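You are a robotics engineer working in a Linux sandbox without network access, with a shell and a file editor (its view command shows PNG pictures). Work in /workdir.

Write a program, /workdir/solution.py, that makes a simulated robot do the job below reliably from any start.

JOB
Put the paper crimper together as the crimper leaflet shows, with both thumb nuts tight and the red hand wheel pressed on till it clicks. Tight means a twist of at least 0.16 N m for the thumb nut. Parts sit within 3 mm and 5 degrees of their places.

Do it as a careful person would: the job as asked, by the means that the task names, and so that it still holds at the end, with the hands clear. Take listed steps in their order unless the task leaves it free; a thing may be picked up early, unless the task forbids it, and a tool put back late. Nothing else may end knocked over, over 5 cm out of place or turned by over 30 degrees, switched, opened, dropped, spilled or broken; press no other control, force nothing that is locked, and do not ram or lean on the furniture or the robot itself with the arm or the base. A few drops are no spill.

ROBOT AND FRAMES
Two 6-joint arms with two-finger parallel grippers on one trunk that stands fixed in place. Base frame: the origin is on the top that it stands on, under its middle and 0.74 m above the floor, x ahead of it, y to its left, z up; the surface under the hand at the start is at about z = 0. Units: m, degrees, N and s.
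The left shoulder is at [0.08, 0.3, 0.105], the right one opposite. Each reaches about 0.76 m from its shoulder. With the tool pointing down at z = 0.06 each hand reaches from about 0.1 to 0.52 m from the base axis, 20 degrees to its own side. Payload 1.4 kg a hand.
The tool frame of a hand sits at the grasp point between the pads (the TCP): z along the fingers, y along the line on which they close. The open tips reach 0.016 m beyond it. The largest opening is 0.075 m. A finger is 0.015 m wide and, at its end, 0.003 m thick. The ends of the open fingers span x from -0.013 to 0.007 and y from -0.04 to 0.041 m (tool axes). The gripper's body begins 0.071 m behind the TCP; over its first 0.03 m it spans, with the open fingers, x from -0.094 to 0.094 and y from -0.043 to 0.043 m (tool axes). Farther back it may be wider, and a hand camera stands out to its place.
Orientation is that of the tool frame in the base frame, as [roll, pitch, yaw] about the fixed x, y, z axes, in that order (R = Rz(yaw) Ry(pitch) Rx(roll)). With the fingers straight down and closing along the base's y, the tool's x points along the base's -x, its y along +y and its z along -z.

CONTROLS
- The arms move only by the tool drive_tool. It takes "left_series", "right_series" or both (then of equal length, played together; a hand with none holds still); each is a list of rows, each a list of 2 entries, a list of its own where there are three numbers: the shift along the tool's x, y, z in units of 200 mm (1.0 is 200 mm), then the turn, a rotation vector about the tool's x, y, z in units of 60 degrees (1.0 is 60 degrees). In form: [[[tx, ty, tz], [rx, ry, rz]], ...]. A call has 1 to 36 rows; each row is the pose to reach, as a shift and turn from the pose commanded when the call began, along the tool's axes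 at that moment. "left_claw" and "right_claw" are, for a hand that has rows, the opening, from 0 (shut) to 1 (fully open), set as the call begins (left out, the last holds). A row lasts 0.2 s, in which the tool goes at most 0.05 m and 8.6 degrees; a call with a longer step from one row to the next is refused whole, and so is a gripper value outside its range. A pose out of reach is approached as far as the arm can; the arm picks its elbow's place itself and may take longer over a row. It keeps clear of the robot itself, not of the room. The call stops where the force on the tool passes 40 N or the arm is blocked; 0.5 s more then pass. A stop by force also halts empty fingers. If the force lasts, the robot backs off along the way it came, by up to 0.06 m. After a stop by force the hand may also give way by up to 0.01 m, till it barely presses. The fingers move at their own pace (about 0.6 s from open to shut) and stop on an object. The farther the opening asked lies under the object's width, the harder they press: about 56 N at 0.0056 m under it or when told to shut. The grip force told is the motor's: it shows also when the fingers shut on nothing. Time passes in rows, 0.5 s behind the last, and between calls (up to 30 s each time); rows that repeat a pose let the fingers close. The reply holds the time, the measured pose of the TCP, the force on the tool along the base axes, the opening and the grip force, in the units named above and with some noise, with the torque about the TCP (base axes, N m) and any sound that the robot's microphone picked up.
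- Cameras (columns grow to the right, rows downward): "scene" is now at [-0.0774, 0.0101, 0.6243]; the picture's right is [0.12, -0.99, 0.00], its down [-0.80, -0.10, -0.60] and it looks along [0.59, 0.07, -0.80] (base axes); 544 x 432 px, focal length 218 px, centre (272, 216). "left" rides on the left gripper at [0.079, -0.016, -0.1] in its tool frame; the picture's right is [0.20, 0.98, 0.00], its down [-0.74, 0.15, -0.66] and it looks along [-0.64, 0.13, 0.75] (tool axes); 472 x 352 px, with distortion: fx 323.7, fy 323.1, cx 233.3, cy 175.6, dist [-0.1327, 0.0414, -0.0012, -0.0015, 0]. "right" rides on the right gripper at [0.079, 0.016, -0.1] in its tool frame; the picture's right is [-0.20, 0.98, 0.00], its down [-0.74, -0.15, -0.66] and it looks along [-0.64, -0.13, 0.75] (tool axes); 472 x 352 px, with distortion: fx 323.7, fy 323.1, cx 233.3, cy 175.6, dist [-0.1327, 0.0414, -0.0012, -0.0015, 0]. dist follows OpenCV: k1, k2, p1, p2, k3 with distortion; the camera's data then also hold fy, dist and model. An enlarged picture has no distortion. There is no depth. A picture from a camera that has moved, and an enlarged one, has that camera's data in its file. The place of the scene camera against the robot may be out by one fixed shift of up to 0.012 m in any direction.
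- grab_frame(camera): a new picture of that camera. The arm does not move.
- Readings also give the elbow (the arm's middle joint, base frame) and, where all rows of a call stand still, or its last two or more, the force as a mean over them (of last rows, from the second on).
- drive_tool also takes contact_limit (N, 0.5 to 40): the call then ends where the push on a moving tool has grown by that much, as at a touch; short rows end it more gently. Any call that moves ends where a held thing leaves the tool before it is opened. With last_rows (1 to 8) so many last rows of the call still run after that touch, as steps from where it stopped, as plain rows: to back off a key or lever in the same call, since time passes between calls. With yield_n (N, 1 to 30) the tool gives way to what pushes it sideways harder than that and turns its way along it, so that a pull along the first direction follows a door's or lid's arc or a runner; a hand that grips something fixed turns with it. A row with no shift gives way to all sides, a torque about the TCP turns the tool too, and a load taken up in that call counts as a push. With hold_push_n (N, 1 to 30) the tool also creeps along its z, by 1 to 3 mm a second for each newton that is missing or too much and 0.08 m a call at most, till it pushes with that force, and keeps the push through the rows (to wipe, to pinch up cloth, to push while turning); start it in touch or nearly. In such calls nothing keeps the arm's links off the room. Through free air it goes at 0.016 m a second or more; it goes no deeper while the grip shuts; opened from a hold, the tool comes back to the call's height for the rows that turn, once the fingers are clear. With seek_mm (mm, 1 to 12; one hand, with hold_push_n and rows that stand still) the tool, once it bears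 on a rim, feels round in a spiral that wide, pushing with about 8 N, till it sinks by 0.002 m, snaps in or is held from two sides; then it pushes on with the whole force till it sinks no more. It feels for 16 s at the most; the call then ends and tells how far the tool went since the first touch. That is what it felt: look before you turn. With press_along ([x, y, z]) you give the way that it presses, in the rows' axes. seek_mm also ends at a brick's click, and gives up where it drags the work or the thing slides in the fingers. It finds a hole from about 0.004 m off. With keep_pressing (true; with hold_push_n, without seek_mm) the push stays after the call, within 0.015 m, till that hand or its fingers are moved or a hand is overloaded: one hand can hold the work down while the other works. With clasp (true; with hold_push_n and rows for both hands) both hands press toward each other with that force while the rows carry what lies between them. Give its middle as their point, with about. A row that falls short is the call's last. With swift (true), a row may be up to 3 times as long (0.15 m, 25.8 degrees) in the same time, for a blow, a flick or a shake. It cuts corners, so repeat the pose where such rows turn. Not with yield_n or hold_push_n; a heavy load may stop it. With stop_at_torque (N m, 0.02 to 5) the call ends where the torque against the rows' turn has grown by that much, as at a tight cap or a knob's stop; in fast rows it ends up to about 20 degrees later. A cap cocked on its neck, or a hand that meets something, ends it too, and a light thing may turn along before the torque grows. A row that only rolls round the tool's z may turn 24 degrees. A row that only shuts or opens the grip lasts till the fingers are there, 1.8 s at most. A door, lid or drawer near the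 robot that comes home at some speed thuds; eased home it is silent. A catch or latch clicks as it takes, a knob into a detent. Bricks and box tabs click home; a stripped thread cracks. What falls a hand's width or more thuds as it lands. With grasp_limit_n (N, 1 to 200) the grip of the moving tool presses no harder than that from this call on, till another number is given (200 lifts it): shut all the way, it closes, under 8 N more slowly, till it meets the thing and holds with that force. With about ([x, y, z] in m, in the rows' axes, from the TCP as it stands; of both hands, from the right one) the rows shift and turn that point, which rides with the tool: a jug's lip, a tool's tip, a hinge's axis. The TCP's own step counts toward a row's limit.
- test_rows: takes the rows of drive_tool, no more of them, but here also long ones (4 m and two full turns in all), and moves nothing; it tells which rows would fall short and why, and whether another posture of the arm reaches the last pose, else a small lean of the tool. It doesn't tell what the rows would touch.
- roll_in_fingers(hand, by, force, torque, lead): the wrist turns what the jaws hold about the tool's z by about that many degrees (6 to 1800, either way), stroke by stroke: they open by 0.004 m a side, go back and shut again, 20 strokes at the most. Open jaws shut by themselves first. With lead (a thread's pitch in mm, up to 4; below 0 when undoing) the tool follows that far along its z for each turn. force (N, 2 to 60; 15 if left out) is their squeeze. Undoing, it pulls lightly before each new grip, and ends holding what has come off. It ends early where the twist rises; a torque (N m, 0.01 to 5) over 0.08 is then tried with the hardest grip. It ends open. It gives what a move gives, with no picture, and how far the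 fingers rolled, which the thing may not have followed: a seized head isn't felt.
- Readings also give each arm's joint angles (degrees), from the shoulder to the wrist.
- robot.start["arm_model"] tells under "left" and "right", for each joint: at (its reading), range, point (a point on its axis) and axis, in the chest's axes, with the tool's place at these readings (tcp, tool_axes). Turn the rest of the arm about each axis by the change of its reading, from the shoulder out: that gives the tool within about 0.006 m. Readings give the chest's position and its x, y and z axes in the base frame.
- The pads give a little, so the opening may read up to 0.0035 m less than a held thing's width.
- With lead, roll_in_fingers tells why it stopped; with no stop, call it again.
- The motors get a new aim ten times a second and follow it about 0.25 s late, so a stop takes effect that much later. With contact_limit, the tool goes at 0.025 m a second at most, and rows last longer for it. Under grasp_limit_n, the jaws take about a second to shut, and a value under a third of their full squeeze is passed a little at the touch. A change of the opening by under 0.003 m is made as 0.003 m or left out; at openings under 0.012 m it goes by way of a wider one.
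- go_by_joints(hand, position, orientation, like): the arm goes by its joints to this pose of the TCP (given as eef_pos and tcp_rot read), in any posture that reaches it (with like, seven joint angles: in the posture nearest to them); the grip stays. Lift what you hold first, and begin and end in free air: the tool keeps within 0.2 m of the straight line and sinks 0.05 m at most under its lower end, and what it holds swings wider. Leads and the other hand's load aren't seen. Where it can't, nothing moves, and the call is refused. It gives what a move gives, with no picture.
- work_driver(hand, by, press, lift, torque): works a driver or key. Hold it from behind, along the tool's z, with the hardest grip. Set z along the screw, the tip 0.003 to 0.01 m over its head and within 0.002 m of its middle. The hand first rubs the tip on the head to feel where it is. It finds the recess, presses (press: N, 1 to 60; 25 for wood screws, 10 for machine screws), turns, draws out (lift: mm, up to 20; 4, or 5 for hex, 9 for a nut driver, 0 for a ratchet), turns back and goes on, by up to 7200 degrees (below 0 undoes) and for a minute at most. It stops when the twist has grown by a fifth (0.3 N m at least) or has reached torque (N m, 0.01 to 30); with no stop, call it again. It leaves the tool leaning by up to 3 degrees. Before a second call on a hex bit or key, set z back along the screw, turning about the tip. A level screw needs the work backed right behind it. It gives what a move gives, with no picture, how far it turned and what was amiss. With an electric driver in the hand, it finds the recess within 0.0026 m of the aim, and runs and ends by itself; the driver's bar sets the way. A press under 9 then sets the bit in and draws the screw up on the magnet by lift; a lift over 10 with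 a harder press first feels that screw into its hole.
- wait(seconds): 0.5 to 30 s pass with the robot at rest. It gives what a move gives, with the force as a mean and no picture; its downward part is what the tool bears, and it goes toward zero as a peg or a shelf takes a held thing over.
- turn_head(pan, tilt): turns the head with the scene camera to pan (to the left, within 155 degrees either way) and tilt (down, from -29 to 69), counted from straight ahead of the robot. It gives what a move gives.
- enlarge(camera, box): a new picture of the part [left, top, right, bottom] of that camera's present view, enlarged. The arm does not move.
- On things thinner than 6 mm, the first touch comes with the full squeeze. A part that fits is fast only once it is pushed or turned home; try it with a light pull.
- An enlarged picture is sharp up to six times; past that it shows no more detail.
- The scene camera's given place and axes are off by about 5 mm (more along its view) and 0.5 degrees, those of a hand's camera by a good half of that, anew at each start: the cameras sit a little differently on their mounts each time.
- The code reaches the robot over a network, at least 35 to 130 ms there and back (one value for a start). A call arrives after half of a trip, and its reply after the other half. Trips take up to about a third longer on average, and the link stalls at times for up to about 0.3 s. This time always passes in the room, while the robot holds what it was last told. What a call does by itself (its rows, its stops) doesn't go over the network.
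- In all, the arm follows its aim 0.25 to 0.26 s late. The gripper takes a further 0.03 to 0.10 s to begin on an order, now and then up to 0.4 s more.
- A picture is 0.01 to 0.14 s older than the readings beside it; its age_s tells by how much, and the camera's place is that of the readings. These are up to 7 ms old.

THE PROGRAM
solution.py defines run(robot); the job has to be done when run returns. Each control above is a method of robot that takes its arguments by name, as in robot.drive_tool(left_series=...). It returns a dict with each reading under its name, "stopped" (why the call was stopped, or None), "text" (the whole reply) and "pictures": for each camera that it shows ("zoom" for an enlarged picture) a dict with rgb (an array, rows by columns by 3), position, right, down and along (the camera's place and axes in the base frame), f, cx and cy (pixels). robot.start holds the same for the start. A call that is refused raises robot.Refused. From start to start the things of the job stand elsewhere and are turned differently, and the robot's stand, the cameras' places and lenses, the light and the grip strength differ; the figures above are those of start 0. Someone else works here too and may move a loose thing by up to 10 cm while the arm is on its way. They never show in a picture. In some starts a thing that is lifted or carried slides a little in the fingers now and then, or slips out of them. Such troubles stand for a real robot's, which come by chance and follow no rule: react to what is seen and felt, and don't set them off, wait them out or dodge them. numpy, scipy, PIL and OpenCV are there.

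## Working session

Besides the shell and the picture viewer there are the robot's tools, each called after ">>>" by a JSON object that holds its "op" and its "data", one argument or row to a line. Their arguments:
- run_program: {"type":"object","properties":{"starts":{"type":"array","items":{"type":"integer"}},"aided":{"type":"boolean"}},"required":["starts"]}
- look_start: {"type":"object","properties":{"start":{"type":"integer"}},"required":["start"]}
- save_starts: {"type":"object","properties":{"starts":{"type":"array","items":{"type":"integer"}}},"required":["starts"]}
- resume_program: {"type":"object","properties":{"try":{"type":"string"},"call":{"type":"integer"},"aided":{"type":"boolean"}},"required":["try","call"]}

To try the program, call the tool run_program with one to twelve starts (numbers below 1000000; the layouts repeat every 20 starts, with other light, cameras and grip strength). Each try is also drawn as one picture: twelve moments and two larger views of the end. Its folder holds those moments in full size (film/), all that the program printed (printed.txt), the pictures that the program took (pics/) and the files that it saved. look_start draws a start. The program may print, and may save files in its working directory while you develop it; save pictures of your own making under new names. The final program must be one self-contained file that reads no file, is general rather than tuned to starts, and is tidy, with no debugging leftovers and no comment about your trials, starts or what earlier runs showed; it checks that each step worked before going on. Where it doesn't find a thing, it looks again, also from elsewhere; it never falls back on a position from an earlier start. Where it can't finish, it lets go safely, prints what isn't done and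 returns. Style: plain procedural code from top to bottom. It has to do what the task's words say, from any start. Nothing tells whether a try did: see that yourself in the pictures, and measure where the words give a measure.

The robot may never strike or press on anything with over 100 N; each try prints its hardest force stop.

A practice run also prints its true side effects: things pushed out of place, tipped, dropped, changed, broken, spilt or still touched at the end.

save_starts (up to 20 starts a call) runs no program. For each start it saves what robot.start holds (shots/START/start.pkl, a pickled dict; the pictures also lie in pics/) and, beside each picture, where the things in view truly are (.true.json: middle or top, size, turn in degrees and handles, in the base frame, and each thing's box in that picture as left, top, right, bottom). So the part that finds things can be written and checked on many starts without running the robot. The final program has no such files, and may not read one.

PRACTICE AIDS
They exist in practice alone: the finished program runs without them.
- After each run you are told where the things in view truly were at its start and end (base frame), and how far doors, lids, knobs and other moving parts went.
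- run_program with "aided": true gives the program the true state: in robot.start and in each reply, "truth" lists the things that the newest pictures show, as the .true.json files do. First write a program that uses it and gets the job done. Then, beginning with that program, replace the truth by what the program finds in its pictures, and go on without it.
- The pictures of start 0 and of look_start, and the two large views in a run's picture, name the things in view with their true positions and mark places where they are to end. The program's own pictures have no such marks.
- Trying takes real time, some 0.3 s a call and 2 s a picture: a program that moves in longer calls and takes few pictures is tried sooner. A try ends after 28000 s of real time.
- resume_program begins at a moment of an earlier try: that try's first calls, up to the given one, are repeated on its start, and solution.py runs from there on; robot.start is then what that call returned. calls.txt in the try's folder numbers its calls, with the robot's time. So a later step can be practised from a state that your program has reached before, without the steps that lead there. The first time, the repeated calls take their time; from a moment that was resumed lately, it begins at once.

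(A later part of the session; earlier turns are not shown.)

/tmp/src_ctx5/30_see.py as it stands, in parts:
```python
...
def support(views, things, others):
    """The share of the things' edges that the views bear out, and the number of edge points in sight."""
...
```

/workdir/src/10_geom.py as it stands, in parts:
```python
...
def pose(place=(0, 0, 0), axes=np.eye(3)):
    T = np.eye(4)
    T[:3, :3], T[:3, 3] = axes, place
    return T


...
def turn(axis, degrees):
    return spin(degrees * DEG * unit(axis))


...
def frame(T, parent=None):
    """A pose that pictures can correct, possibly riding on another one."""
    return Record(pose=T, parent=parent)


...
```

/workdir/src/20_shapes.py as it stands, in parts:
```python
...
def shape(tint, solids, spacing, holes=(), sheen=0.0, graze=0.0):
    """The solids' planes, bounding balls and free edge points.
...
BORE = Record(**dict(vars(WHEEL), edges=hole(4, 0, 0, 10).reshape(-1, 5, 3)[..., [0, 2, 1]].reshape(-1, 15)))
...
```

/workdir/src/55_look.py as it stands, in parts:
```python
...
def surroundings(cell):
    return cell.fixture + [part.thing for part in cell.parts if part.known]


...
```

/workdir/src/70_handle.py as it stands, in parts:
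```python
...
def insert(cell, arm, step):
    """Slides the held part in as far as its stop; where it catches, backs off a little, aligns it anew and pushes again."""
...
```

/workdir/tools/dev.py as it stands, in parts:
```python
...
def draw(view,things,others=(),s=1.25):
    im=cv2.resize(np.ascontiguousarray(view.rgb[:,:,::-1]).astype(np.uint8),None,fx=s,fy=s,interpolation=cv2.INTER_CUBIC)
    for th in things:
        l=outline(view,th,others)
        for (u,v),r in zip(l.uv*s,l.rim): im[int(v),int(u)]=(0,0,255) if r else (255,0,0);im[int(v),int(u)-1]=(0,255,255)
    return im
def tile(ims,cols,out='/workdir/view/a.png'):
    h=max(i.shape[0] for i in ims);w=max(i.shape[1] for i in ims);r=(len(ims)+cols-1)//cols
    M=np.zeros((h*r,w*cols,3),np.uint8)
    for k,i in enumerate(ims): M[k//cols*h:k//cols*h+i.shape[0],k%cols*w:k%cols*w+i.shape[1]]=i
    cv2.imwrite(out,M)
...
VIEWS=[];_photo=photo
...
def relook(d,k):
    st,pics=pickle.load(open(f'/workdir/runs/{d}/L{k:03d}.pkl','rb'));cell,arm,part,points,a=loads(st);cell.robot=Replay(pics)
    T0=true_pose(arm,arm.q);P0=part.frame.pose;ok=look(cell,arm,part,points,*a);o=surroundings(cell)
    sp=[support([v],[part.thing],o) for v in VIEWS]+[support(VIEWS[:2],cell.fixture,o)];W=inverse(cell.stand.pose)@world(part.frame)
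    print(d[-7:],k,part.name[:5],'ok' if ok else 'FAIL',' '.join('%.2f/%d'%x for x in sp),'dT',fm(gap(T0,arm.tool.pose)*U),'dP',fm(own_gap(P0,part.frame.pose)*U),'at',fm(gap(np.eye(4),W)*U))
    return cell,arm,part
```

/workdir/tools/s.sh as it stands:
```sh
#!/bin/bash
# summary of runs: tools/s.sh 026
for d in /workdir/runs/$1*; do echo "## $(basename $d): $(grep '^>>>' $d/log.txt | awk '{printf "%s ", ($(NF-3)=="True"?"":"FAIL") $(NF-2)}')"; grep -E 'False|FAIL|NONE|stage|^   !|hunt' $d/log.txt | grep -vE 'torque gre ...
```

>>> {"op": "run_program", "data": {
  "starts": [1,12]
}}

```text
start 1: the program ran to its end; ended at 1621 s after 1000 calls; force stops 0; side effects: none; picture: runs/032_start1/film.png
truly, at the start (base frame, m): driving roller middle [0.265, 0.19, 0.024], turned 11.0 degrees; idler roller middle [0.327, 0.196, 0.024], turned -5.0 degrees; pressure block middle [0.309, -0.119, 0.022], turned 137.0 degrees; pressure block middle [0.223, -0.131, 0.023], turned -177.0 degrees; bridge plate middle [0.363, -0.186, 0.023], turned -90.0 degrees; thumb nut middle [0.429, -0.119, 0.017], turned 165.0 degrees; thumb nut middle [0.393, -0.008, 0.017], turned 139.0 degrees; hand wheel middle [0.404, 0.186, 0.03], turned -180.0 degrees; crimper leaflet middle [0.579, -0.055, 0.133], turned -89.0 degrees; crimper stand middle [0.305, 0.0, 0.064], turned -90.0 degrees; crimper project board middle [0.337, 0.0, 0.014], turned -90.0 degrees; purple scrapbook album middle [0.617, 0.575, 0.048], turned -95.0 degrees; grey scrapbook album middle [0.617, 0.575, 0.016], turned -87.0 degrees; red twine spool middle [0.677, -0.53, 0.04], turned 90.0 degrees; green twine spool middle [0.637, -0.61, 0.04], turned 90.0 degrees
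truly, at the end (base frame, m): driving roller middle [0.305, -0.011, 0.046], turned 180.0 degrees; idler roller middle [0.305, 0.001, 0.073], turned 0.0 degrees; pressure block middle [0.305, 0.055, 0.091], turned -90.0 degrees; bridge plate middle [0.306, 0.001, 0.107], turned -90.0 degrees; thumb nut middle [0.288, -0.055, 0.117], turned 145.0 degrees; thumb nut middle [0.322, 0.055, 0.117], turned 151.0 degrees; hand wheel middle [0.404, 0.186, 0.03], turned -180.0 degrees; purple scrapbook album middle [0.617, 0.575, 0.048], turned -95.0 degrees; grey scrapbook album middle [0.617, 0.575, 0.016], turned -87.0 degrees; green twine spool middle [0.637, -0.61, 0.04], turned 90.0 degrees; red twine spool middle [0.677, -0.53, 0.04], turned 90.0 degrees; crimper stand middle [0.305, 0.0, 0.064], turned -90.0 degrees; crimper project board middle [0.337, 0.0, 0.014], turned -90.0 degrees
>>> hand wheel False c998 real 764
Not done: hand wheel.

start 12: the program ran to its end; ended at 1700 s after 981 calls; force stops 0; side effects: none; picture: runs/032_start12/film.png
truly, at the start (base frame, m): driving roller middle [0.265, 0.19, 0.024], turned 10.0 degrees; idler roller middle [0.327, 0.196, 0.024], turned -8.0 degrees; pressure block middle [0.192, -0.113, 0.007], turned -172.0 degrees; pressure block middle [0.18, 0.037, 0.007], turned -176.0 degrees; bridge plate middle [0.363, -0.186, 0.023], turned -90.0 degrees; thumb nut middle [0.445, -0.035, 0.017], turned -111.0 degrees; hand wheel middle [0.404, 0.186, 0.03], turned -180.0 degrees; crimper stand middle [0.305, 0.0, 0.064], turned -90.0 degrees; crimper project board middle [0.337, 0.0, 0.014], turned -90.0 degrees; crimper leaflet middle [0.58, 0.012, 0.133], turned -90.0 degrees; purple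 scrapbook album middle [0.617, 0.575, 0.048], turned -95.0 degrees; grey scrapbook album middle [0.617, 0.575, 0.016], turned -87.0 degrees; red twine spool middle [0.677, -0.53, 0.04], turned 90.0 degrees; green twine spool middle [0.637, -0.61, 0.04], turned 90.0 degrees
truly, at the end (base frame, m): driving roller middle [0.305, -0.011, 0.046], turned 180.0 degrees; idler roller middle [0.306, -0.001, 0.073], turned 180.0 degrees; pressure block middle [0.306, 0.055, 0.091], turned 90.0 degrees; bridge plate middle [0.306, -0.001, 0.107], turned -90.0 degrees; thumb nut middle [0.288, -0.055, 0.117], turned 81.0 degrees; thumb nut middle [0.323, 0.055, 0.117], turned -130.0 degrees; hand wheel middle [0.404, 0.186, 0.03], turned -180.0 degrees; purple scrapbook album middle [0.617, 0.575, 0.048], turned -95.0 degrees; grey scrapbook album middle [0.617, 0.575, 0.016], turned -87.0 degrees; green twine spool middle [0.637, -0.61, 0.04], turned 90.0 degrees; red twine spool middle [0.677, -0.53, 0.04], turned 90.0 degrees; crimper stand middle [0.305, 0.0, 0.064], turned -90.0 degrees; crimper project board middle [0.337, 0.0, 0.014], turned -90.0 degrees
>>> hand wheel False c979 real 810
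Not done: hand wheel.
```

```bash
cd /workdir; tools/s.sh 032 190 30; sed -n '/kept s7/,$p' runs/032_start1/log.txt | cut -c1-200 | head -40
```

```text
## 032_start1: c107 c216 c274 c583 c639 c753 c871 FAILc998 
> insert c501 False cpu13
> take c883 False cpu1
> choose c888 hand wheel stage[-11 200 30 0 -0 -90] left c8.0 w39 -90/14>-0/15 op 16 16 from [98 186 29 14 1 -179] cpu72
> take c894 False cpu1
> take c904 False cpu1
> choose c908 hand wheel stage[-11 200 30 0 -0 -90] left c8.0 w39 -90/14>-0/15 op 16 16 from [99 186 29 14 1 -179] cpu75
> take c914 False cpu1
> take c925 False cpu1
> choose c929 hand wheel stage[-11 200 30 0 -0 -90] left c8.0 w39 -90/14>-0/15 op 16 16 from [99 186 29 14 1 -179] cpu73
> take c935 False cpu1
> take c946 False cpu1
> choose c950 hand wheel stage[-11 200 30 0 -0 -90] left c8.0 w39 -90/14>-0/15 op 16 16 from [98 186 29 14 1 -179] cpu77
> take c956 False cpu1
> take c967 False cpu1
> choose c971 hand wheel stage[-11 200 30 0 -0 -90] left c8.0 w39 -90/14>-0/15 op 16 16 from [98 186 29 14 1 -179] cpu74
> take c977 False cpu1
> take c988 False cpu1
> choose c992 hand wheel stage[-11 200 30 0 -0 -90] left c8.0 w39 -90/14>-0/15 op 16 16 from [99 186 28 14 1 -179] cpu75
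> take c998 False cpu1
>>> hand wheel False c998 real 764
## 032_start12: c98 c148 c387 c478 c578 c692 c838 FAILc979 
> search c22 thumb nut False [19 264 17 180 0 -0] cpu1
> hunt c51 None cpu2
> travel FAILED right [-131 -115 58 -169 -11 -53]
> take c160 False cpu2
> travel FAILED left [-131 -115 58 -169 -11 -53]
> take c166 False cpu2
> choose c168 left pressure block stage[-11 200 31 14 4 30] left c10.4 w46 -175/-20>-60/56 op 16 16 from [-133 36 7 72 -66 -66] cpu20
> travel FAILED left [-139 35 60 -176 -7 -31]
> take c175 False cpu2
> choose c177 left pressure block stage[-11 200 31 14 4 30] left c11.0 w46 -173/-20>-60/56 op 16 16 from [-121 -114 7 73 -64 -64] cpu28
> travel FAILED left [-128 -114 59 -176 -12 -31]
> take c181 False cpu2
> choose c183 left pressure block stage[-11 200 31 14 0 0] left c11.1 w46 7/45>90/-31 op 16 16 from [-121 -114 7 73 -64 -64] cpu34
 L23 c220 press FAIL sup 0.10/146 0.08/146 0.16/177 0.99/51 dT [0.0 0.0 0.0 0.0 0.0 0.0] dP [0.0 0.0 0.0 0.0 0.0 0.0] at [-10.5 200.8 31.5 13.6 0.2 -0.1]
> locate_hand c221 False cpu0
> choose c230 left pressure block stage[-131 120 7 69 -69 -69] left c19.4 w46 5/15>-0/15 op 16 16 from [-133 36 7 72 -66 -66] cpu58
> travel FAILED left [-140 120 58 -174 -0 -47]
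> take c277 False cpu2
> travel FAILED right [-140 120 58 -174 -0 -47]
> take c283 False cpu2
> choose c285 left pressure block stage[-131 120 21 8 15 120] left c10.1 w46 -0/40>-150/-36 op 16 16 from [-131 120 7 70 -69 -69] cpu38
> take c332 False cpu1
> choose c393 right pressure block stage[-131 120 7 81 -46 -46] left c20.0 w46 -90/15>-150/15 op 16 16 from [-12 180 18 90 0 -0] cpu19
 L61 c473 press FAIL sup 0.00/0 0.00/0 0.80/140 0.73/34 dT [0.0 0.0 0.0 0.0 0.0 0.0] dP [0.0 0.0 0.0 0.0 0.0 0.0] at [0.4 -55.3 100.6 -0.0 -0.2 -180.0]
   ! 500 drive_tool stopped in row 6 (right hand): the held thing left the tool; the commanded pose is now the measured one []
   ! 823 drive_tool stopped in row 22 (right hand): the held thing left the tool; the commanded pose is now the measured one []
> take c848 False cpu1
> choose c853 hand wheel stage[-13 200 30 0 0 -89] left c7.8 w39 -90/14>-0/15 op 16 16 from [97 188 28 14 1 -179] cpu82
> take c859 False cpu1
> take c871 False cpu2
== kept s7 at call 871
> choose c875 hand wheel direct right c4.9 w39 90/50>90/50 op 16 16 from [97 185 31 0 -0 -0] cpu1
 L114 c882 hand  ok sup 1.00/140 1.00/131 0.97/54 0.95/89 dT [0.9 -0.8 -0.8 -0.1 -0.1 -0.0] dP [1.3 0.8 -2.2 0.8 -8.9 0.2] at [98.5 186.2 28.7 0.8 -9.0 0.1]
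> take c883 False cpu1
> free_hand c883 None cpu0
> choose c888 hand wheel stage[-11 200 30 0 -0 -90] left c8.0 w39 -90/14>-0/15 op 16 16 from [98 186 29 14 1 -179] cpu72
 L115 c893 hand  ok sup 0.96/166 0.99/167 0.90/49 0.95/200 dT [-1.0 -1.5 -0.3 -0.2 0.1 -0.2] dP [-0.3 -0.1 -0.4 1.3 -0.1 -0.2] at [99.1 186.2 28.3 -13.9 0.8 179.2]
> take c894 False cpu1
> free_hand c894 None cpu0
> choose c898 hand wheel direct right c5.3 w39 89/49>90/50 op 16 16 from [98 187 28 -1 -9 -0] cpu1
 L116 c903 hand  ok sup 1.00/139 1.00/134 0.99/49 0.95/84 dT [0.0 -0.1 -1.1 -0.1 -0.0 0.0] dP [-0.1 -0.3 0.3 1.3 -0.2 0.1] at [98.5 186.1 28.5 0.7 -9.1 0.1]
> take c904 False cpu1
> free_hand c904 None cpu0
> choose c908 hand wheel stage[-11 200 30 0 -0 -90] left c8.0 w39 -90/14>-0/15 op 16 16 from [99 186 29 14 1 -179] cpu75
 L117 c913 hand  ok sup 0.97/166 0.98/168 0.90/50 0.93/198 dT [-0.2 -0.7 -0.2 -0.1 -0.0 -0.1] dP [0.0 -0.2 -0.1 1.2 -0.2 -0.2] at [98.9 186.0 28.4 -13.9 0.8 179.2]
> take c914 False cpu1
> free_hand c914 None cpu0
> choose c918 hand wheel direct right c5.3 w39 89/50>90/50 op 16 16 from [98 186 28 -0 -9 -0] cpu1
 L118 c924 hand  ok sup 1.00/139 1.00/135 1.00/50 0.94/84 dT [0.5 -0.6 -1.1 -0.1 0.0 -0.0] dP [0.1 -0.0 0.1 1.2 -0.2 0.3] at [98.6 186.3 28.5 0.7 -9.1 0.2]
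> take c925 False cpu1
> free_hand c925 None cpu0
> choose c929 hand wheel stage[-11 200 30 0 -0 -90] left c8.0 w39 -90/14>-0/15 op 16 16 from [99 186 29 14 1 -179] cpu73
 L119 c934 hand  ok sup 0.96/166 0.99/167 0.85/54 0.95/199 dT [-0.2 -0.8 -0.2 -0.1 0.0 -0.1] dP [0.1 -0.0 -0.2 1.2 -0.1 -0.1] at [98.8 186.1 28.3 -14.1 0.8 179.4]
> take c935 False cpu1
> free_hand c935 None cpu0
> choose c939 hand wheel direct right c5.3 w39 90/49>90/50 op 16 16 from [98 186 28 -1 -9 0] cpu1
 L120 c945 hand  ok sup 1.00/139 1.00/136 0.98/46 0.95/85 dT [0.4 -0.4 -0.9 -0.1 0.0 -0.0] dP [0.0 -0.1 0.3 1.2 -0.1 0.1] at [98.4 186.3 28.5 0.7 -9.1 0.2]
> take c946 False cpu1
> free_hand c946 None cpu0
> choose c950 hand wheel stage[-11 200 30 0 -0 -90] left c8.0 w39 -90/14>-0/15 op 16 16 from [98 186 29 14 1 -179] cpu77
 L121 c955 hand  ok sup 0.97/164 0.99/166 0.90/51 0.97/199 dT [-0.3 -1.0 -0.0 -0.1 0.0 -0.2] dP [-0.0 -0.1 -0.4 1.2 -0.2 -0.2] at [98.8 186.2 28.2 -14.0 0.8 179.4]
> take c956 False cpu1
> free_hand c956 None cpu0
> choose c960 hand wheel direct right c5.3 w39 90/49>90/50 op 16 16 from [98 186 28 -1 -9 -0] cpu1
 L122 c966 hand  ok sup 1.00/139 1.00/136 0.98/48 0.94/84 dT [0.4 -0.5 -0.8 -0.1 -0.0 -0.0] dP [0.1 0.0 0.3 1.2 -0.2 0.2] at [98.5 186.4 28.5 0.7 -9.1 0.2]
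> take c967 False cpu1
> free_hand c967 None cpu0
> choose c971 hand wheel stage[-11 200 30 0 -0 -90] left c8.0 w39 -90/14>-0/15 op 16 16 from [98 186 29 14 1 -179] cpu74
 L123 c976 hand  ok sup 0.97/165 0.99/166 0.86/53 0.96/199 dT [-0.1 -0.8 -0.0 -0.1 -0.0 -0.1] dP [0.1 0.1 -0.2 1.3 -0.2 -0.2] at [98.8 186.2 28.3 -14.0 0.9 179.3]
> take c977 False cpu1
```

```bash
cd /workdir && export OMP_NUM_THREADS=1 OPENBLAS_NUM_THREADS=1 && python3 - <<'E'
import sys;sys.path.insert(0,'/workdir/tools')
from dev import *
ims=[]
for d,k in (('032_start1',114),('032_start1',115)):
    cell,arm,part=relook(d,k)
    for j in (1,2):
        v=Record(**vars(VIEWS[j]));v.rgb=255*(v.rgb/255)**.7
        im=draw(v,[part.thing],surroundings(cell),1.41);ims.append(im[(im.shape[0]-492)//2:][:492,(im.shape[1]-660)//2:][:,:660])
    T=part.frame.pose
    for v in VIEWS: print([support([v],[(BORE,frame(P))],[]) for P in (T,T@pose(axes=turn(Z,180)))])
tile(ims,2)
E
```

```text
_start1 114 hand  ok 1.00/140 1.00/131 0.96/54 0.94/89 dT [0.9 -0.8 -0.8 -0.1 -0.1 -0.0] dP [1.3 0.8 -2.2 0.8 -8.9 0.2] at [98.5 186.2 28.7 0.8 -8.9 0.2]
[(0.0, 0), (np.float32(0.675749), 24)]
[(0.0, 0), (np.float32(0.72177076), 24)]
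[(0.0, 0), (0.0, 0)]
_start1 115 hand  ok 0.96/166 0.99/166 0.90/49 0.95/200 dT [-1.0 -1.5 -0.3 -0.2 0.1 -0.2] dP [-0.2 -0.1 -0.4 1.3 0.0 -0.2] at [99.2 186.1 28.3 -14.1 0.8 179.2]
[(0.0, 0), (np.float32(1.0), 24)]
[(0.0, 0), (np.float32(0.9797573), 24)]
[(0.0, 0), (0.0, 0)]
```

View /workdir/view/a.png

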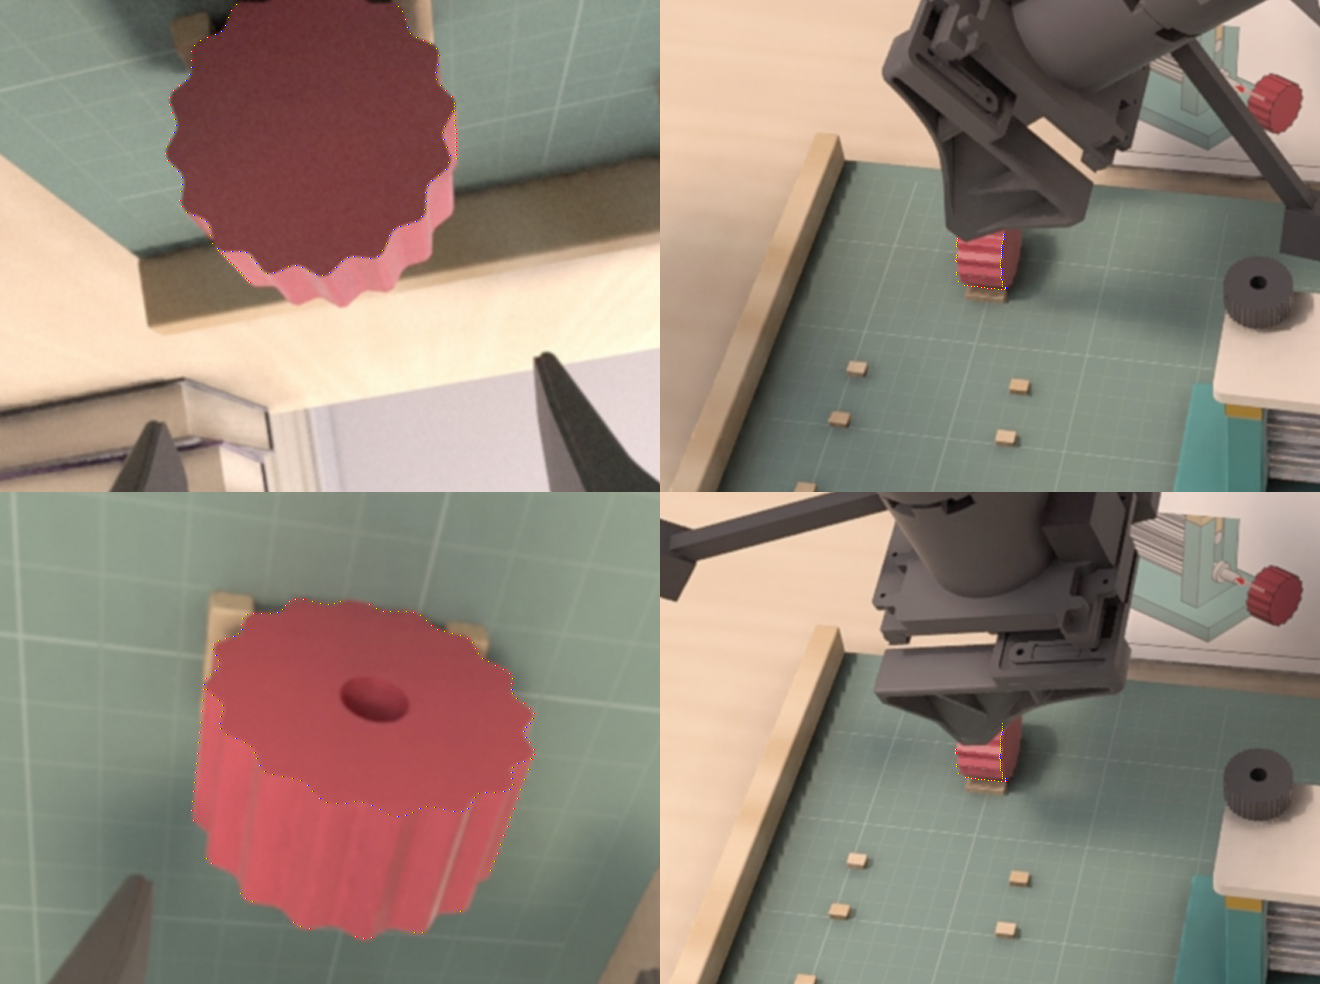

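```bash
cd /workdir && sed -n '/kept s2/,/kept s5/p' runs/032_start12/log.txt | grep -vE '^   [ns] ' | cut -c1-210
```

```text
== kept s2 at call 148
> choose c153 left pressure block direct right c13.7 w46 -173/-35>90/55 op 16 16 from [-121 -114 7 73 -64 -64] cpu2
   t 154 right hand would fall short: row 18, 19, 20, 21, 22, 23 (row 18: joint 6 at its end (1 is at the shoulder); short by 0.008 m and 127.0 degrees; another posture of the arm reaches the last pose)
   t 155 right hand would fall short: row 18, 19, 20, 21, 22, 23, 24, 25 (row 18: joint 6 at its end (1 is at the shoulder); short by 0.008 m and 127.0 degrees; another posture of the arm reaches the last pose
   t 156 right hand would fall short: row 18, 19, 20, 21, 22, 23, 24, 25, 26, 27 (row 18: joint 6 at its end (1 is at the shoulder); short by 0.008 m and 126.0 degrees; another posture of the arm reaches the l
   t 157 right hand would fall short: row 18, 19, 20, 21, 22, 23, 24, 25, 26, 27, 28, 29 (row 18: joint 6 at its end (1 is at the shoulder); short by 0.008 m and 126.0 degrees; another posture of the arm reach
   t 158 right hand would fall short: row 20, 21, 22, 23, 24, 25, 26, 27, 28, 29, 30, 31, 32, 33 (row 20: joint 6 at its end (1 is at the shoulder); short by 0.008 m and 126.0 degrees; another posture of the a
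   t 159 right hand would fall short: row 12, 13, 14, 15, 16, 17, 18, 19 (row 12: joint 4 at its end (1 is at the shoulder); short by 0.028 m and 268.0 degrees; another posture of the arm reaches the last pose
   t 160 right hand would fall short: row 12, 13, 14, 15, 16, 17, 18, 19, 20, 21 (row 12: joint 4 at its end (1 is at the shoulder); short by 0.041 m and 317.0 degrees; another posture of the arm reaches the l
> travel FAILED right [-131 -115 58 -169 -11 -53]
> take c160 False cpu2
> free_hand c160 None cpu0
> choose c162 left pressure block direct left c14.1 w46 -173/-35>-90/55 op 16 16 from [-121 -114 7 73 -64 -64] cpu2
   t 163 left hand would fall short: row 20, 21, 22, 23, 24, 25, 26, 27, 28, 29, 30 (row 20: joint 4 at its end (1 is at the shoulder); short by 0.03 m and 339.0 degrees; another posture of the arm reaches the
   t 164 left hand would fall short: row 22 (row 22: joint 4 at its end (1 is at the shoulder); short by 0.03 m and 345.0 degrees; another posture of the arm reaches the last pose)
   t 165 left hand would fall short: row 14, 15, 16 (row 14: joint 4 at its end (1 is at the shoulder); short by 0.039 m and 347.0 degrees; another posture of the arm reaches the last pose)
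   t 166 left hand would fall short: row 15, 16, 17, 18 (row 15: joint 4 at its end (1 is at the shoulder); short by 0.051 m and 347.0 degrees; another posture of the arm reaches the last pose)
> travel FAILED left [-131 -115 58 -169 -11 -53]
> take c166 False cpu2
> free_hand c166 None cpu0
> choose c168 left pressure block stage[-11 200 31 14 4 30] left c10.4 w46 -175/-20>-60/56 op 16 16 from [-133 36 7 72 -66 -66] cpu20
   t 169 left hand would fall short: row 16, 17, 18, 19 (row 16: joint 6 at its end (1 is at the shoulder); short by 0.011 m and 138.0 degrees; another posture of the arm reaches the last pose)
   t 170 left hand would fall short: row 16, 17, 18, 19, 20, 21 (row 16: joint 6 at its end (1 is at the shoulder); short by 0.011 m and 137.0 degrees; another posture of the arm reaches the last pose)
   t 171 left hand would fall short: row 16, 17, 18, 19, 20, 21, 22, 23 (row 16: joint 6 at its end (1 is at the shoulder); short by 0.011 m and 137.0 degrees; another posture of the arm reaches the last pose)
   t 172 left hand would fall short: row 16, 17, 18, 19, 20, 21, 22, 23, 24, 25 (row 16: joint 6 at its end (1 is at the shoulder); short by 0.011 m and 137.0 degrees; another posture of the arm reaches the la
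   t 173 left hand would fall short: row 17, 18, 19, 20, 21, 22, 23, 24, 25, 26, 27, 28 (row 17: joint 6 at its end (1 is at the shoulder); short by 0.011 m and 137.0 degrees; another posture of the arm reache
   t 174 left hand would fall short: row 19, 20, 21, 22, 23, 24, 25, 26, 27, 28, 29, 30, 31, 32 (row 19: joint 4 at its end (1 is at the shoulder); short by 0.02 m and 286.0 degrees; another posture of the arm
   t 175 left hand would fall short: row 12, 13, 14, 15, 16, 17, 18, 19, 20 (row 12: joint 4 at its end (1 is at the shoulder); short by 0.05 m and 314.0 degrees; another posture of the arm reaches the last po
> travel FAILED left [-139 35 60 -176 -7 -31]
> take c175 False cpu2
> free_hand c175 None cpu0
> choose c177 left pressure block stage[-11 200 31 14 4 30] left c11.0 w46 -173/-20>-60/56 op 16 16 from [-121 -114 7 73 -64 -64] cpu28
   t 178 left hand would fall short: row 20, 21, 22, 23, 24, 25, 26, 27, 28, 29, 30 (row 20: joint 4 at its end (1 is at the shoulder); short by 0.028 m and 325.0 degrees; another posture of the arm reaches th
   t 179 left hand would fall short: row 23, 24, 25, 26, 27, 28, 29, 30, 31, 32, 33, 34, 35 (row 23: joint 4 at its end (1 is at the shoulder); short by 0.027 m and 337.0 degrees; another posture of the arm re
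   t 180 left hand would fall short: row 14, 15, 16, 17 (row 14: joint 4 at its end (1 is at the shoulder); short by 0.057 m and 341.0 degrees; another posture of the arm reaches the last pose)
   t 181 left hand would fall short: row 15, 16, 17 (row 15: joint 4 at its end (1 is at the shoulder); short by 0.061 m and 340.0 degrees; another posture of the arm reaches the last pose)
> travel FAILED left [-128 -114 59 -176 -12 -31]
> take c181 False cpu2
> free_hand c181 None cpu0
> choose c183 left pressure block stage[-11 200 31 14 0 0] left c11.1 w46 7/45>90/-31 op 16 16 from [-121 -114 7 73 -64 -64] cpu34
 L17 c190 press ok sup 0.99/228 0.99/228 0.00/0 0.69/755 dT [2.5 -0.4 0.3 -0.2 -0.1 0.1] dP [-0.0 -0.7 -0.3 0.3 -0.4 0.3] at [-121.4 -113.6 6.5 72.6 -64.3 -63.7]
 L18 c194 press ok sup 1.00/146 1.00/146 0.00/0 0.64/584 dT [-0.3 -0.4 0.3 0.1 -0.0 -0.1] dP [-0.2 0.1 0.1 0.1 0.3 -0.4] at [-121.9 -113.1 6.5 73.0 -64.1 -63.8]
 L19 c198 press ok sup 0.99/146 1.00/146 0.00/0 0.64/530 dT [-1.5 -1.3 0.2 -0.1 -0.0 -0.2] dP [0.8 0.2 1.3 -0.8 0.9 -0.1] at [-123.6 -113.3 6.7 72.7 -63.0 -63.6]
> take c199 True cpu3
 L20 c206 press ok sup 1.00/130 1.00/130 0.86/168 0.99/50 dT [-1.0 -3.0 0.5 0.3 0.0 0.0] dP [0.0 -0.8 -0.7 -1.1 -0.0 -0.2] at [-10.8 199.7 66.9 14.0 1.0 -0.1]
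 L21 c210 press ok sup 1.00/130 1.00/130 0.88/169 1.00/41 dT [-0.2 -0.1 -0.3 0.1 -0.0 0.0] dP [-0.0 -0.1 -0.0 -1.6 -0.0 0.1] at [-9.7 199.7 41.0 12.4 0.6 -0.1]
 L22 c214 press ok sup 1.00/130 1.00/130 0.88/165 1.00/39 dT [-0.1 -0.3 -0.3 0.1 -0.0 -0.0] dP [-0.0 -0.1 0.0 -1.0 -0.0 -0.0] at [-10.1 201.6 34.3 13.4 -0.3 0.0]
 L23 c220 press FAIL sup 0.10/146 0.08/146 0.16/177 0.99/51 dT [0.0 0.0 0.0 0.0 0.0 0.0] dP [0.0 0.0 0.0 0.0 0.0 0.0] at [-10.5 200.8 31.5 13.6 0.2 -0.1]
> locate_hand c221 False cpu0
   b c223 0.95 [302 187 19 90 -0 -0]
> search c223 pressure block True [-11 180 17 90 -0 -0] cpu1
 L24 c226 press ok sup 1.00/124 0.97/124 0.97/173 0.99/51 dT [-0.2 0.2 -0.4 0.1 0.1 0.1] dP [-0.1 1.2 -0.3 0.1 0.1 -0.1] at [-10.9 179.7 17.9 90.2 -0.2 -0.4]
> lay_down c226 True cpu5
> free_hand c226 None cpu0
> choose c230 left pressure block stage[-131 120 7 69 -69 -69] left c19.4 w46 5/15>-0/15 op 16 16 from [-133 36 7 72 -66 -66] cpu58
 L25 c237 press ok sup 0.98/230 0.98/230 0.98/130 0.75/411 dT [0.2 0.4 0.1 0.0 0.1 0.1] dP [-0.1 -1.1 -0.5 0.3 -0.0 -0.1] at [-132.6 36.4 6.2 71.7 -66.0 -65.8]
 L26 c241 press ok sup 0.98/230 0.99/230 1.00/139 0.77/271 dT [0.5 0.0 -0.1 0.1 0.0 0.0] dP [0.0 0.2 0.2 0.0 -0.2 0.2] at [-132.9 36.2 6.4 71.5 -66.2 -65.8]
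 L27 c245 press ok sup 0.98/230 0.99/230 0.98/116 0.77/228 dT [0.0 -0.1 -0.3 0.0 0.0 -0.0] dP [-0.1 0.2 -0.0 -0.0 -0.1 0.0] at [-132.9 36.1 6.6 71.5 -66.2 -65.7]
> take c246 True cpu2
 L28 c252 press ok sup 0.99/201 1.00/201 0.94/74 0.68/178 dT [0.4 0.1 -0.0 -0.1 0.1 0.2] dP [-0.0 -0.1 -0.2 -0.3 -0.2 0.0] at [-132.6 119.0 46.5 68.6 -68.7 -69.0]
 L29 c256 press ok sup 1.00/201 1.00/209 0.95/68 0.68/119 dT [0.0 -0.3 -0.2 -0.1 0.0 -0.0] dP [0.0 0.2 0.3 0.1 0.1 -0.0] at [-132.2 121.3 17.9 69.6 -68.6 -69.3]
 L30 c260 press ok sup 1.00/202 1.00/216 0.95/68 0.66/121 dT [-0.0 -0.0 -0.2 0.0 -0.0 -0.0] dP [0.0 0.1 0.1 0.1 -0.0 0.1] at [-131.5 119.2 11.1 69.5 -69.0 -69.3]
 L31 c266 press ok sup 0.98/230 0.98/230 0.97/181 0.77/261 dT [0.1 0.3 -0.1 -0.0 0.0 0.1] dP [0.1 -0.3 -0.7 0.3 0.0 0.2] at [-132.3 120.2 6.6 69.7 -69.1 -68.9]
> lay_down c266 True cpu1
> free_hand c266 None cpu0
> choose c270 left pressure block direct left c14.2 w46 180/-30>-90/60 op 16 16 from [-131 120 7 70 -69 -69] cpu1
   t 271 left hand would fall short: row 17, 18, 19, 20, 21 (row 17: joint 6 at its end (1 is at the shoulder); short by 0.007 m and 126.0 degrees; another posture of the arm reaches the last pose)
   t 272 left hand would fall short: row 17, 18, 19, 20, 21, 22, 23 (row 17: joint 6 at its end (1 is at the shoulder); short by 0.007 m and 126.0 degrees; another posture of the arm reaches the last pose)
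   t 273 left hand would fall short: row 16, 17, 18, 19, 20, 21, 22, 23, 24 (row 16: joint 6 at its end (1 is at the shoulder); short by 0.008 m and 125.0 degrees; another posture of the arm reaches the last p
   t 274 left hand would fall short: row 16, 17, 18, 19, 20, 21, 22, 23, 24, 25, 26 (row 16: joint 6 at its end (1 is at the shoulder); short by 0.007 m and 125.0 degrees; another posture of the arm reaches th
   t 275 left hand would fall short: row 18, 19, 20, 21, 22, 23, 24, 25, 26, 27, 28, 29, 30 (row 18: joint 6 at its end (1 is at the shoulder); short by 0.007 m and 124.0 degrees; another posture of the arm re
   t 276 left hand would fall short: row 20, 21, 22, 23, 24, 25, 26, 27, 28, 29, 30, 31, 32, 33, 34 (row 20: joint 4 at its end (1 is at the shoulder); short by 0.015 m and 279.0 degrees; another posture of th
   t 277 left hand would fall short: row 12, 13, 14, 15, 16, 17, 18, 19, 20 (row 12: joint 4 at its end (1 is at the shoulder); short by 0.035 m and 317.0 degrees; another posture of the arm reaches the last p
> travel FAILED left [-140 120 58 -174 -0 -47]
> take c277 False cpu2
> free_hand c277 None cpu0
> choose c279 left pressure block direct right c15.5 w46 180/-30>90/60 op 16 16 from [-131 120 7 70 -69 -69] cpu1
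   t 280 right hand would fall short: row 20, 21, 22, 23, 24, 25, 26, 27, 28, 29, 30, 31 (row 20: joint 4 at its end (1 is at the shoulder); short by 0.034 m and 318.0 degrees; another posture of the arm reach
   t 281 right hand would fall short: row 22, 23, 24, 25, 26, 27, 28, 29, 30, 31, 32, 33, 34, 35 (row 22: joint 4 at its end (1 is at the shoulder); short by 0.036 m and 338.0 degrees; another posture of the a
   t 282 right hand would fall short: row 13 (row 13: joint 4 at its end (1 is at the shoulder); short by 0.067 m and 339.0 degrees; another posture of the arm reaches the last pose)
   t 283 right hand would fall short: row 15, 16, 17, 18, 19, 20, 21, 22, 23 (row 15: joint 4 at its end (1 is at the shoulder); short by 0.065 m and 346.0 degrees; another posture of the arm reaches the last 
> travel FAILED right [-140 120 58 -174 -0 -47]
> take c283 False cpu2
> free_hand c283 None cpu0
> choose c285 left pressure block stage[-131 120 21 8 15 120] left c10.1 w46 -0/40>-150/-36 op 16 16 from [-131 120 7 70 -69 -69] cpu38
 L32 c290 press ok sup 0.99/230 0.99/230 0.00/0 0.72/340 dT [-0.1 0.1 -0.5 -0.1 0.0 0.1] dP [-0.7 -0.1 -0.5 0.1 -0.0 -0.0] at [-131.2 120.9 6.5 69.7 -69.3 -69.0]
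 L33 c294 press ok sup 1.00/146 1.00/146 0.00/0 0.42/242 dT [-0.2 -0.7 -1.5 -0.3 -0.2 0.0] dP [0.5 -1.2 0.4 -0.0 0.4 0.1] at [-131.4 120.5 5.3 69.8 -69.1 -68.7]
 L34 c298 press ok sup 1.00/146 1.00/146 0.00/0 0.58/196 dT [0.6 1.5 0.2 0.2 -0.0 0.3] dP [-2.2 1.0 0.1 0.4 -1.0 0.1] at [-131.6 122.8 6.2 69.5 -70.2 -69.2]
> take c302 True cpu1
 L35 c309 press ok sup 0.99/133 0.99/134 0.00/0 0.99/260 dT [-1.6 -2.2 -0.6 -0.3 0.2 -0.1] dP [-0.0 0.0 -0.4 -0.9 0.2 0.7] at [-133.4 115.8 55.6 8.1 15.8 120.7]
 L36 c313 press ok sup 0.99/133 0.99/132 0.00/0 0.99/164 dT [-0.1 -1.4 0.1 -0.2 -0.0 -0.0] dP [-0.0 -0.0 -0.0 -0.2 0.0 0.1] at [-132.3 117.3 29.8 8.5 15.7 119.6]
 L37 c317 press ok sup 1.00/133 1.00/133 0.00/0 0.99/151 dT [1.0 0.4 0.4 -0.1 -0.1 0.2] dP [0.0 0.0 0.1 0.1 0.0 -0.0] at [-130.9 119.0 23.9 8.3 15.7 119.8]
 L38 c323 press ok sup 1.00/146 1.00/146 0.00/0 0.99/296 dT [0.6 -0.2 0.4 -0.2 -0.1 0.2] dP [-0.6 6.1 -1.0 -2.5 -1.0 0.9] at [-133.6 116.4 22.0 7.5 10.9 120.6]
> lay_down c323 True cpu4
> free_hand c323 None cpu0
> choose c327 left pressure block direct left c3.0 w14 -59/14>-0/15 op 16 16 from [-133 116 22 8 11 121] cpu1
 L39 c332 press ok sup 1.00/173 1.00/173 0.99/214 0.74/420 dT [-0.4 -0.2 0.3 -0.1 -0.0 -0.1] dP [-1.5 -1.4 -2.5 -9.5 1.1 -0.1] at [-131.9 116.3 19.3 0.7 1.5 120.7]
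> take c332 False cpu1
> free_hand c332 None cpu0
> choose c336 left pressure block direct left c2.5 w14 -59/15>-0/15 op 16 16 from [-132 116 19 1 2 121] cpu1
 L40 c341 press ok sup 1.00/173 1.00/173 0.98/206 0.76/407 dT [-0.6 -0.2 0.1 -0.0 -0.0 -0.2] dP [0.2 -0.1 0.2 -1.0 -0.1 0.1] at [-132.0 116.4 19.4 0.2 0.4 120.9]
 L41 c345 press ok sup 1.00/176 0.99/176 0.85/72 0.85/216 dT [0.3 0.1 0.2 0.1 -0.0 0.0] dP [-0.1 -0.1 0.1 0.2 0.1 -0.1] at [-131.7 116.5 19.5 0.1 0.7 120.7]
 L42 c349 press ok sup 0.99/179 0.99/179 0.28/1 0.72/189 dT [-0.3 0.1 -0.2 0.0 0.0 -0.0] dP [0.6 -0.3 0.3 -0.4 -0.2 -0.0] at [-131.6 117.3 19.8 0.1 0.2 120.7]
> take c350 True cpu1
 L43 c357 press ok sup 0.94/130 0.99/133 1.00/18 0.94/278 dT [1.1 1.6 -0.1 0.1 -0.0 0.4] dP [-0.2 0.0 0.1 -0.0 0.2 -0.2] at [1.3 56.2 133.9 0.8 0.6 0.1]
 L44 c364 press ok sup 0.93/129 0.99/136 1.00/10 0.88/283 dT [-1.0 -1.1 -0.0 0.0 0.1 -0.2] dP [-0.1 -0.0 0.1 0.1 0.1 0.0] at [-1.1 54.0 126.4 0.0 0.5 0.1]
 L45 c369 press ok sup 0.93/129 0.99/137 1.00/10 0.91/286 dT [-0.7 -0.5 -0.1 -0.1 0.1 -0.1] dP [-0.0 -0.0 0.0 -0.0 0.0 0.0] at [-0.5 54.7 126.6 0.4 0.3 -0.3]
 L46 c374 press ok sup 0.93/129 0.99/137 1.00/12 0.93/277 dT [0.3 0.3 0.2 0.0 -0.1 0.1] dP [-0.0 -0.0 0.0 0.0 0.0 0.0] at [0.2 55.3 126.9 0.5 0.1 -0.2]
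 L47 c382 press ok sup 1.00/103 1.00/112 1.00/2 0.85/285 dT [0.4 0.9 -0.1 0.0 -0.0 0.1] dP [0.4 0.1 -0.3 -0.0 -0.1 0.0] at [0.7 55.4 98.2 -0.2 -0.1 0.2]
> insert c382 True cpu3
 L48 c387 press ok sup 0.99/152 1.00/158 0.50/2 0.85/345 dT [0.0 0.3 -0.4 0.1 0.1 0.0] dP [0.6 0.1 -0.3 -0.0 -0.1 0.2] at [0.7 55.1 98.4 -0.0 -0.1 0.1]
> check_seat c387 True cpu0
>>> left pressure block True c387 real 663
== kept s3 at call 387
> choose c393 right pressure block stage[-131 120 7 81 -46 -46] left c20.0 w46 -90/15>-150/15 op 16 16 from [-12 180 18 90 0 -0] cpu19
 L49 c398 press ok sup 0.99/250 1.00/250 0.88/79 0.86/579 dT [-0.1 -0.6 0.3 -0.1 -0.0 -0.0] dP [0.3 -1.6 -0.4 -0.7 -0.1 0.0] at [-11.0 179.9 16.3 89.5 -0.0 -0.2]
 L50 c402 press ok sup 1.00/248 1.00/250 0.68/8 0.86/445 dT [-0.2 0.5 0.1 0.0 0.0 -0.0] dP [-0.4 0.3 -0.6 -0.2 -0.2 -0.3] at [-11.1 180.5 16.6 89.2 0.0 -0.7]
 L51 c406 press ok sup 1.00/226 1.00/249 0.00/0 0.74/393 dT [0.2 0.8 0.1 0.0 0.0 0.2] dP [0.1 -0.1 0.4 -0.0 -0.1 0.0] at [-10.9 180.1 16.5 89.2 -0.1 -0.8]
> take c407 True cpu1
 L52 c413 press ok sup 1.00/231 1.00/231 0.00/0 1.00/58 dT [-0.6 -0.3 0.3 -0.1 0.0 -0.2] dP [-0.1 -0.1 -0.2 -0.5 -0.1 -0.1] at [-130.3 119.3 47.9 -52.5 -91.3 90.5]
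 L53 c417 press ok sup 1.00/232 1.00/236 0.00/0 1.00/33 dT [0.1 0.0 -0.0 0.0 -0.0 0.0] dP [0.0 -0.2 -0.3 -0.2 -0.1 0.0] at [-132.1 121.9 16.9 -51.8 -91.3 90.1]
 L54 c421 press ok sup 1.00/232 1.00/240 0.00/0 1.00/35 dT [-0.1 0.1 -0.0 0.0 0.0 0.0] dP [0.0 -0.1 -0.1 -0.1 0.1 -0.0] at [-130.3 120.5 11.8 -52.4 -91.2 90.7]
 L55 c427 press ok sup 0.99/250 1.00/250 0.69/151 0.97/68 dT [0.6 -0.2 0.3 -0.1 -0.1 0.1] dP [-0.6 0.2 0.4 0.1 -0.2 -0.3] at [-130.8 120.9 6.8 -51.7 -91.0 91.0]
> lay_down c427 True cpu1
> free_hand c427 None cpu0
> choose c431 right pressure block direct left c14.5 w46 -150/-30>-90/60 op 16 16 from [-131 120 7 -52 -91 91] cpu0
 L56 c438 press ok sup 0.94/124 0.98/124 0.00/0 0.98/188 dT [0.1 -0.8 0.2 -0.2 -0.0 0.0] dP [1.2 -0.9 -0.4 0.3 -0.1 -1.3] at [-131.5 121.5 7.7 -50.1 -91.2 90.5]
 L57 c442 press ok sup 0.96/124 0.99/124 0.00/0 0.98/114 dT [-0.1 -0.2 -0.2 -0.1 0.0 0.1] dP [0.3 -0.3 -0.1 0.1 0.1 -1.5] at [-131.6 121.8 8.0 -48.6 -91.4 89.4]
 L58 c446 press ok sup 0.96/124 0.99/124 0.00/0 0.98/85 dT [0.2 0.2 0.0 -0.0 -0.0 0.1] dP [0.4 -0.2 -0.0 0.1 0.1 -1.4] at [-131.8 122.2 8.2 -47.4 -91.4 88.5]
> take c450 True cpu1
 L59 c456 press ok sup 0.99/114 0.99/116 0.79/135 0.68/238 dT [0.0 0.4 -0.5 0.1 0.1 0.1] dP [0.1 1.0 0.1 -0.4 -0.9 1.4] at [1.0 -56.5 135.8 -0.4 1.2 -178.8]
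 L60 c466 press ok sup 0.99/113 1.00/118 0.81/143 0.73/205 dT [0.2 0.3 -0.8 0.1 0.1 0.1] dP [-0.1 0.5 0.2 1.0 -0.0 0.1] at [0.2 -55.1 127.2 -0.7 -1.5 -179.6]
 L61 c473 press FAIL sup 0.00/0 0.00/0 0.80/140 0.73/34 dT [0.0 0.0 0.0 0.0 0.0 0.0] dP [0.0 0.0 0.0 0.0 0.0 0.0] at [0.4 -55.3 100.6 -0.0 -0.2 -180.0]
> insert c473 True cpu3
 L62 c478 press ok sup 1.00/104 0.96/104 0.91/116 0.87/230 dT [0.2 0.5 -0.3 0.0 0.1 0.1] dP [-0.4 0.4 -0.6 -1.2 -0.1 1.1] at [0.4 -55.4 98.1 -0.1 1.8 -179.0]
> check_seat c478 True cpu1
>>> right pressure block True c478 real 164
== kept s4 at call 478
> choose c485 bridge plate direct right c2.9 w50 90/20>90/20 op 16 16 from [58 -186 23 -0 -0 0] cpu0
 L63 c490 bridg ok sup 1.00/166 1.00/166 0.93/284 0.92/866 dT [-0.7 3.8 -0.5 -0.0 0.2 0.1] dP [0.4 -0.4 -0.3 -0.3 -0.2 -0.1] at [57.9 -186.5 22.7 -0.4 -0.3 -0.2]
 L64 c494 bridg ok sup 1.00/197 1.00/197 1.00/250 0.93/924 dT [0.1 -1.2 0.2 -0.1 -0.1 -0.2] dP [-0.1 0.3 -0.2 0.5 0.3 0.3] at [57.8 -186.3 22.4 0.1 -0.1 -0.0]
 L65 c498 bridg ok sup 0.93/255 0.93/255 0.91/204 0.95/726 dT [-0.1 -0.2 -0.2 0.1 -0.1 -0.1] dP [0.0 -0.2 0.3 -0.1 0.1 -0.0] at [57.9 -186.4 22.7 0.0 -0.0 -0.0]
> take c499 True cpu2
   ! 500 drive_tool stopped in row 6 (right hand): the held thing left the tool; the commanded pose is now the measured one []
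> free_hand c501 None cpu0
   b c506 1.00 [369 -178 24 -0 -0 -0]
> search c506 bridge plate True [59 -185 23 -0 -0 0] cpu3
> choose c506 bridge plate direct right c2.9 w50 90/20>90/20 op 16 16 from [59 -185 23 -0 -0 0] cpu0
 L66 c511 bridg ok sup 1.00/162 1.00/162 1.00/289 0.94/1038 dT [-0.2 0.9 0.1 0.0 0.1 0.1] dP [0.2 -0.1 -0.3 -0.3 -0.3 -0.1] at [58.7 -186.1 22.7 -0.4 -0.4 -0.3]
 L67 c515 bridg ok sup 1.00/210 1.00/210 0.94/242 0.94/902 dT [0.3 -0.2 -0.2 -0.1 -0.1 -0.1] dP [0.1 -0.2 -0.1 0.5 0.4 0.3] at [59.0 -186.2 22.5 0.2 -0.0 -0.0]
 L68 c519 bridg ok sup 0.94/241 0.95/241 0.92/217 0.96/750 dT [0.2 -0.1 0.3 0.1 -0.1 -0.2] dP [0.0 0.0 0.1 -0.1 0.0 0.0] at [59.2 -186.1 22.6 0.1 0.0 0.1]
> take c521 True cpu2
 L69 c528 bridg ok sup 0.99/222 0.99/225 0.92/224 0.96/124 dT [0.2 2.3 -1.1 -0.2 -0.1 0.2] dP [-0.1 0.2 0.2 0.1 0.4 -0.5] at [1.9 0.1 129.5 -1.1 0.6 -0.3]
 L70 c537 bridg ok sup 0.97/222 0.98/225 0.92/219 0.98/126 dT [0.2 0.0 0.3 -0.1 -0.1 -0.0] dP [0.0 0.0 -0.0 0.2 0.0 0.0] at [-0.5 0.3 126.0 -0.1 0.2 0.2]
 L71 c544 bridg ok sup 0.97/222 0.98/225 0.92/219 0.98/128 dT [0.5 -0.3 0.2 -0.1 -0.1 -0.1] dP [-0.0 -0.0 0.0 -0.0 -0.0 0.0] at [0.4 -0.3 126.2 -0.2 0.0 0.1]
 L72 c553 bridg ok sup 0.95/222 0.97/225 0.91/220 0.98/127 dT [-0.5 0.0 0.3 -0.0 0.0 -0.0] dP [0.0 0.0 -0.0 0.0 -0.0 0.0] at [-1.5 1.1 126.4 0.1 0.6 0.1]
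 L73 c558 bridg ok sup 0.98/222 0.99/225 0.92/219 0.97/126 dT [0.6 -0.4 0.1 -0.1 -0.1 -0.1] dP [-0.0 -0.0 0.0 -0.0 0.0 0.0] at [0.7 -0.7 126.2 -0.4 0.0 -0.1]
 L74 c567 bridg ok sup 0.98/222 0.98/225 0.91/219 0.98/123 dT [0.1 -0.0 0.1 -0.0 -0.1 -0.0] dP [0.0 0.0 -0.0 0.0 -0.0 0.0] at [-0.2 -0.0 124.1 -0.5 0.5 -0.0]
 L75 c573 bridg ok sup 0.99/201 1.00/205 0.91/215 0.72/329 dT [0.0 -0.2 -0.1 -0.0 -0.0 0.2] dP [0.0 0.2 -0.2 0.4 -0.1 0.1] at [0.4 -0.9 106.7 0.4 -0.3 0.2]
> insert c573 True cpu4
 L76 c578 bridg ok sup 1.00/156 1.00/156 1.00/257 0.74/314 dT [0.5 -0.2 0.4 -0.0 -0.1 -0.2] dP [-0.1 -0.6 0.1 0.1 -0.2 0.1] at [-0.1 -0.5 107.1 0.1 -0.2 0.0]
> check_seat c578 True cpu0
>>> bridge plate True c578 real 130
== kept s5 at call 578
```

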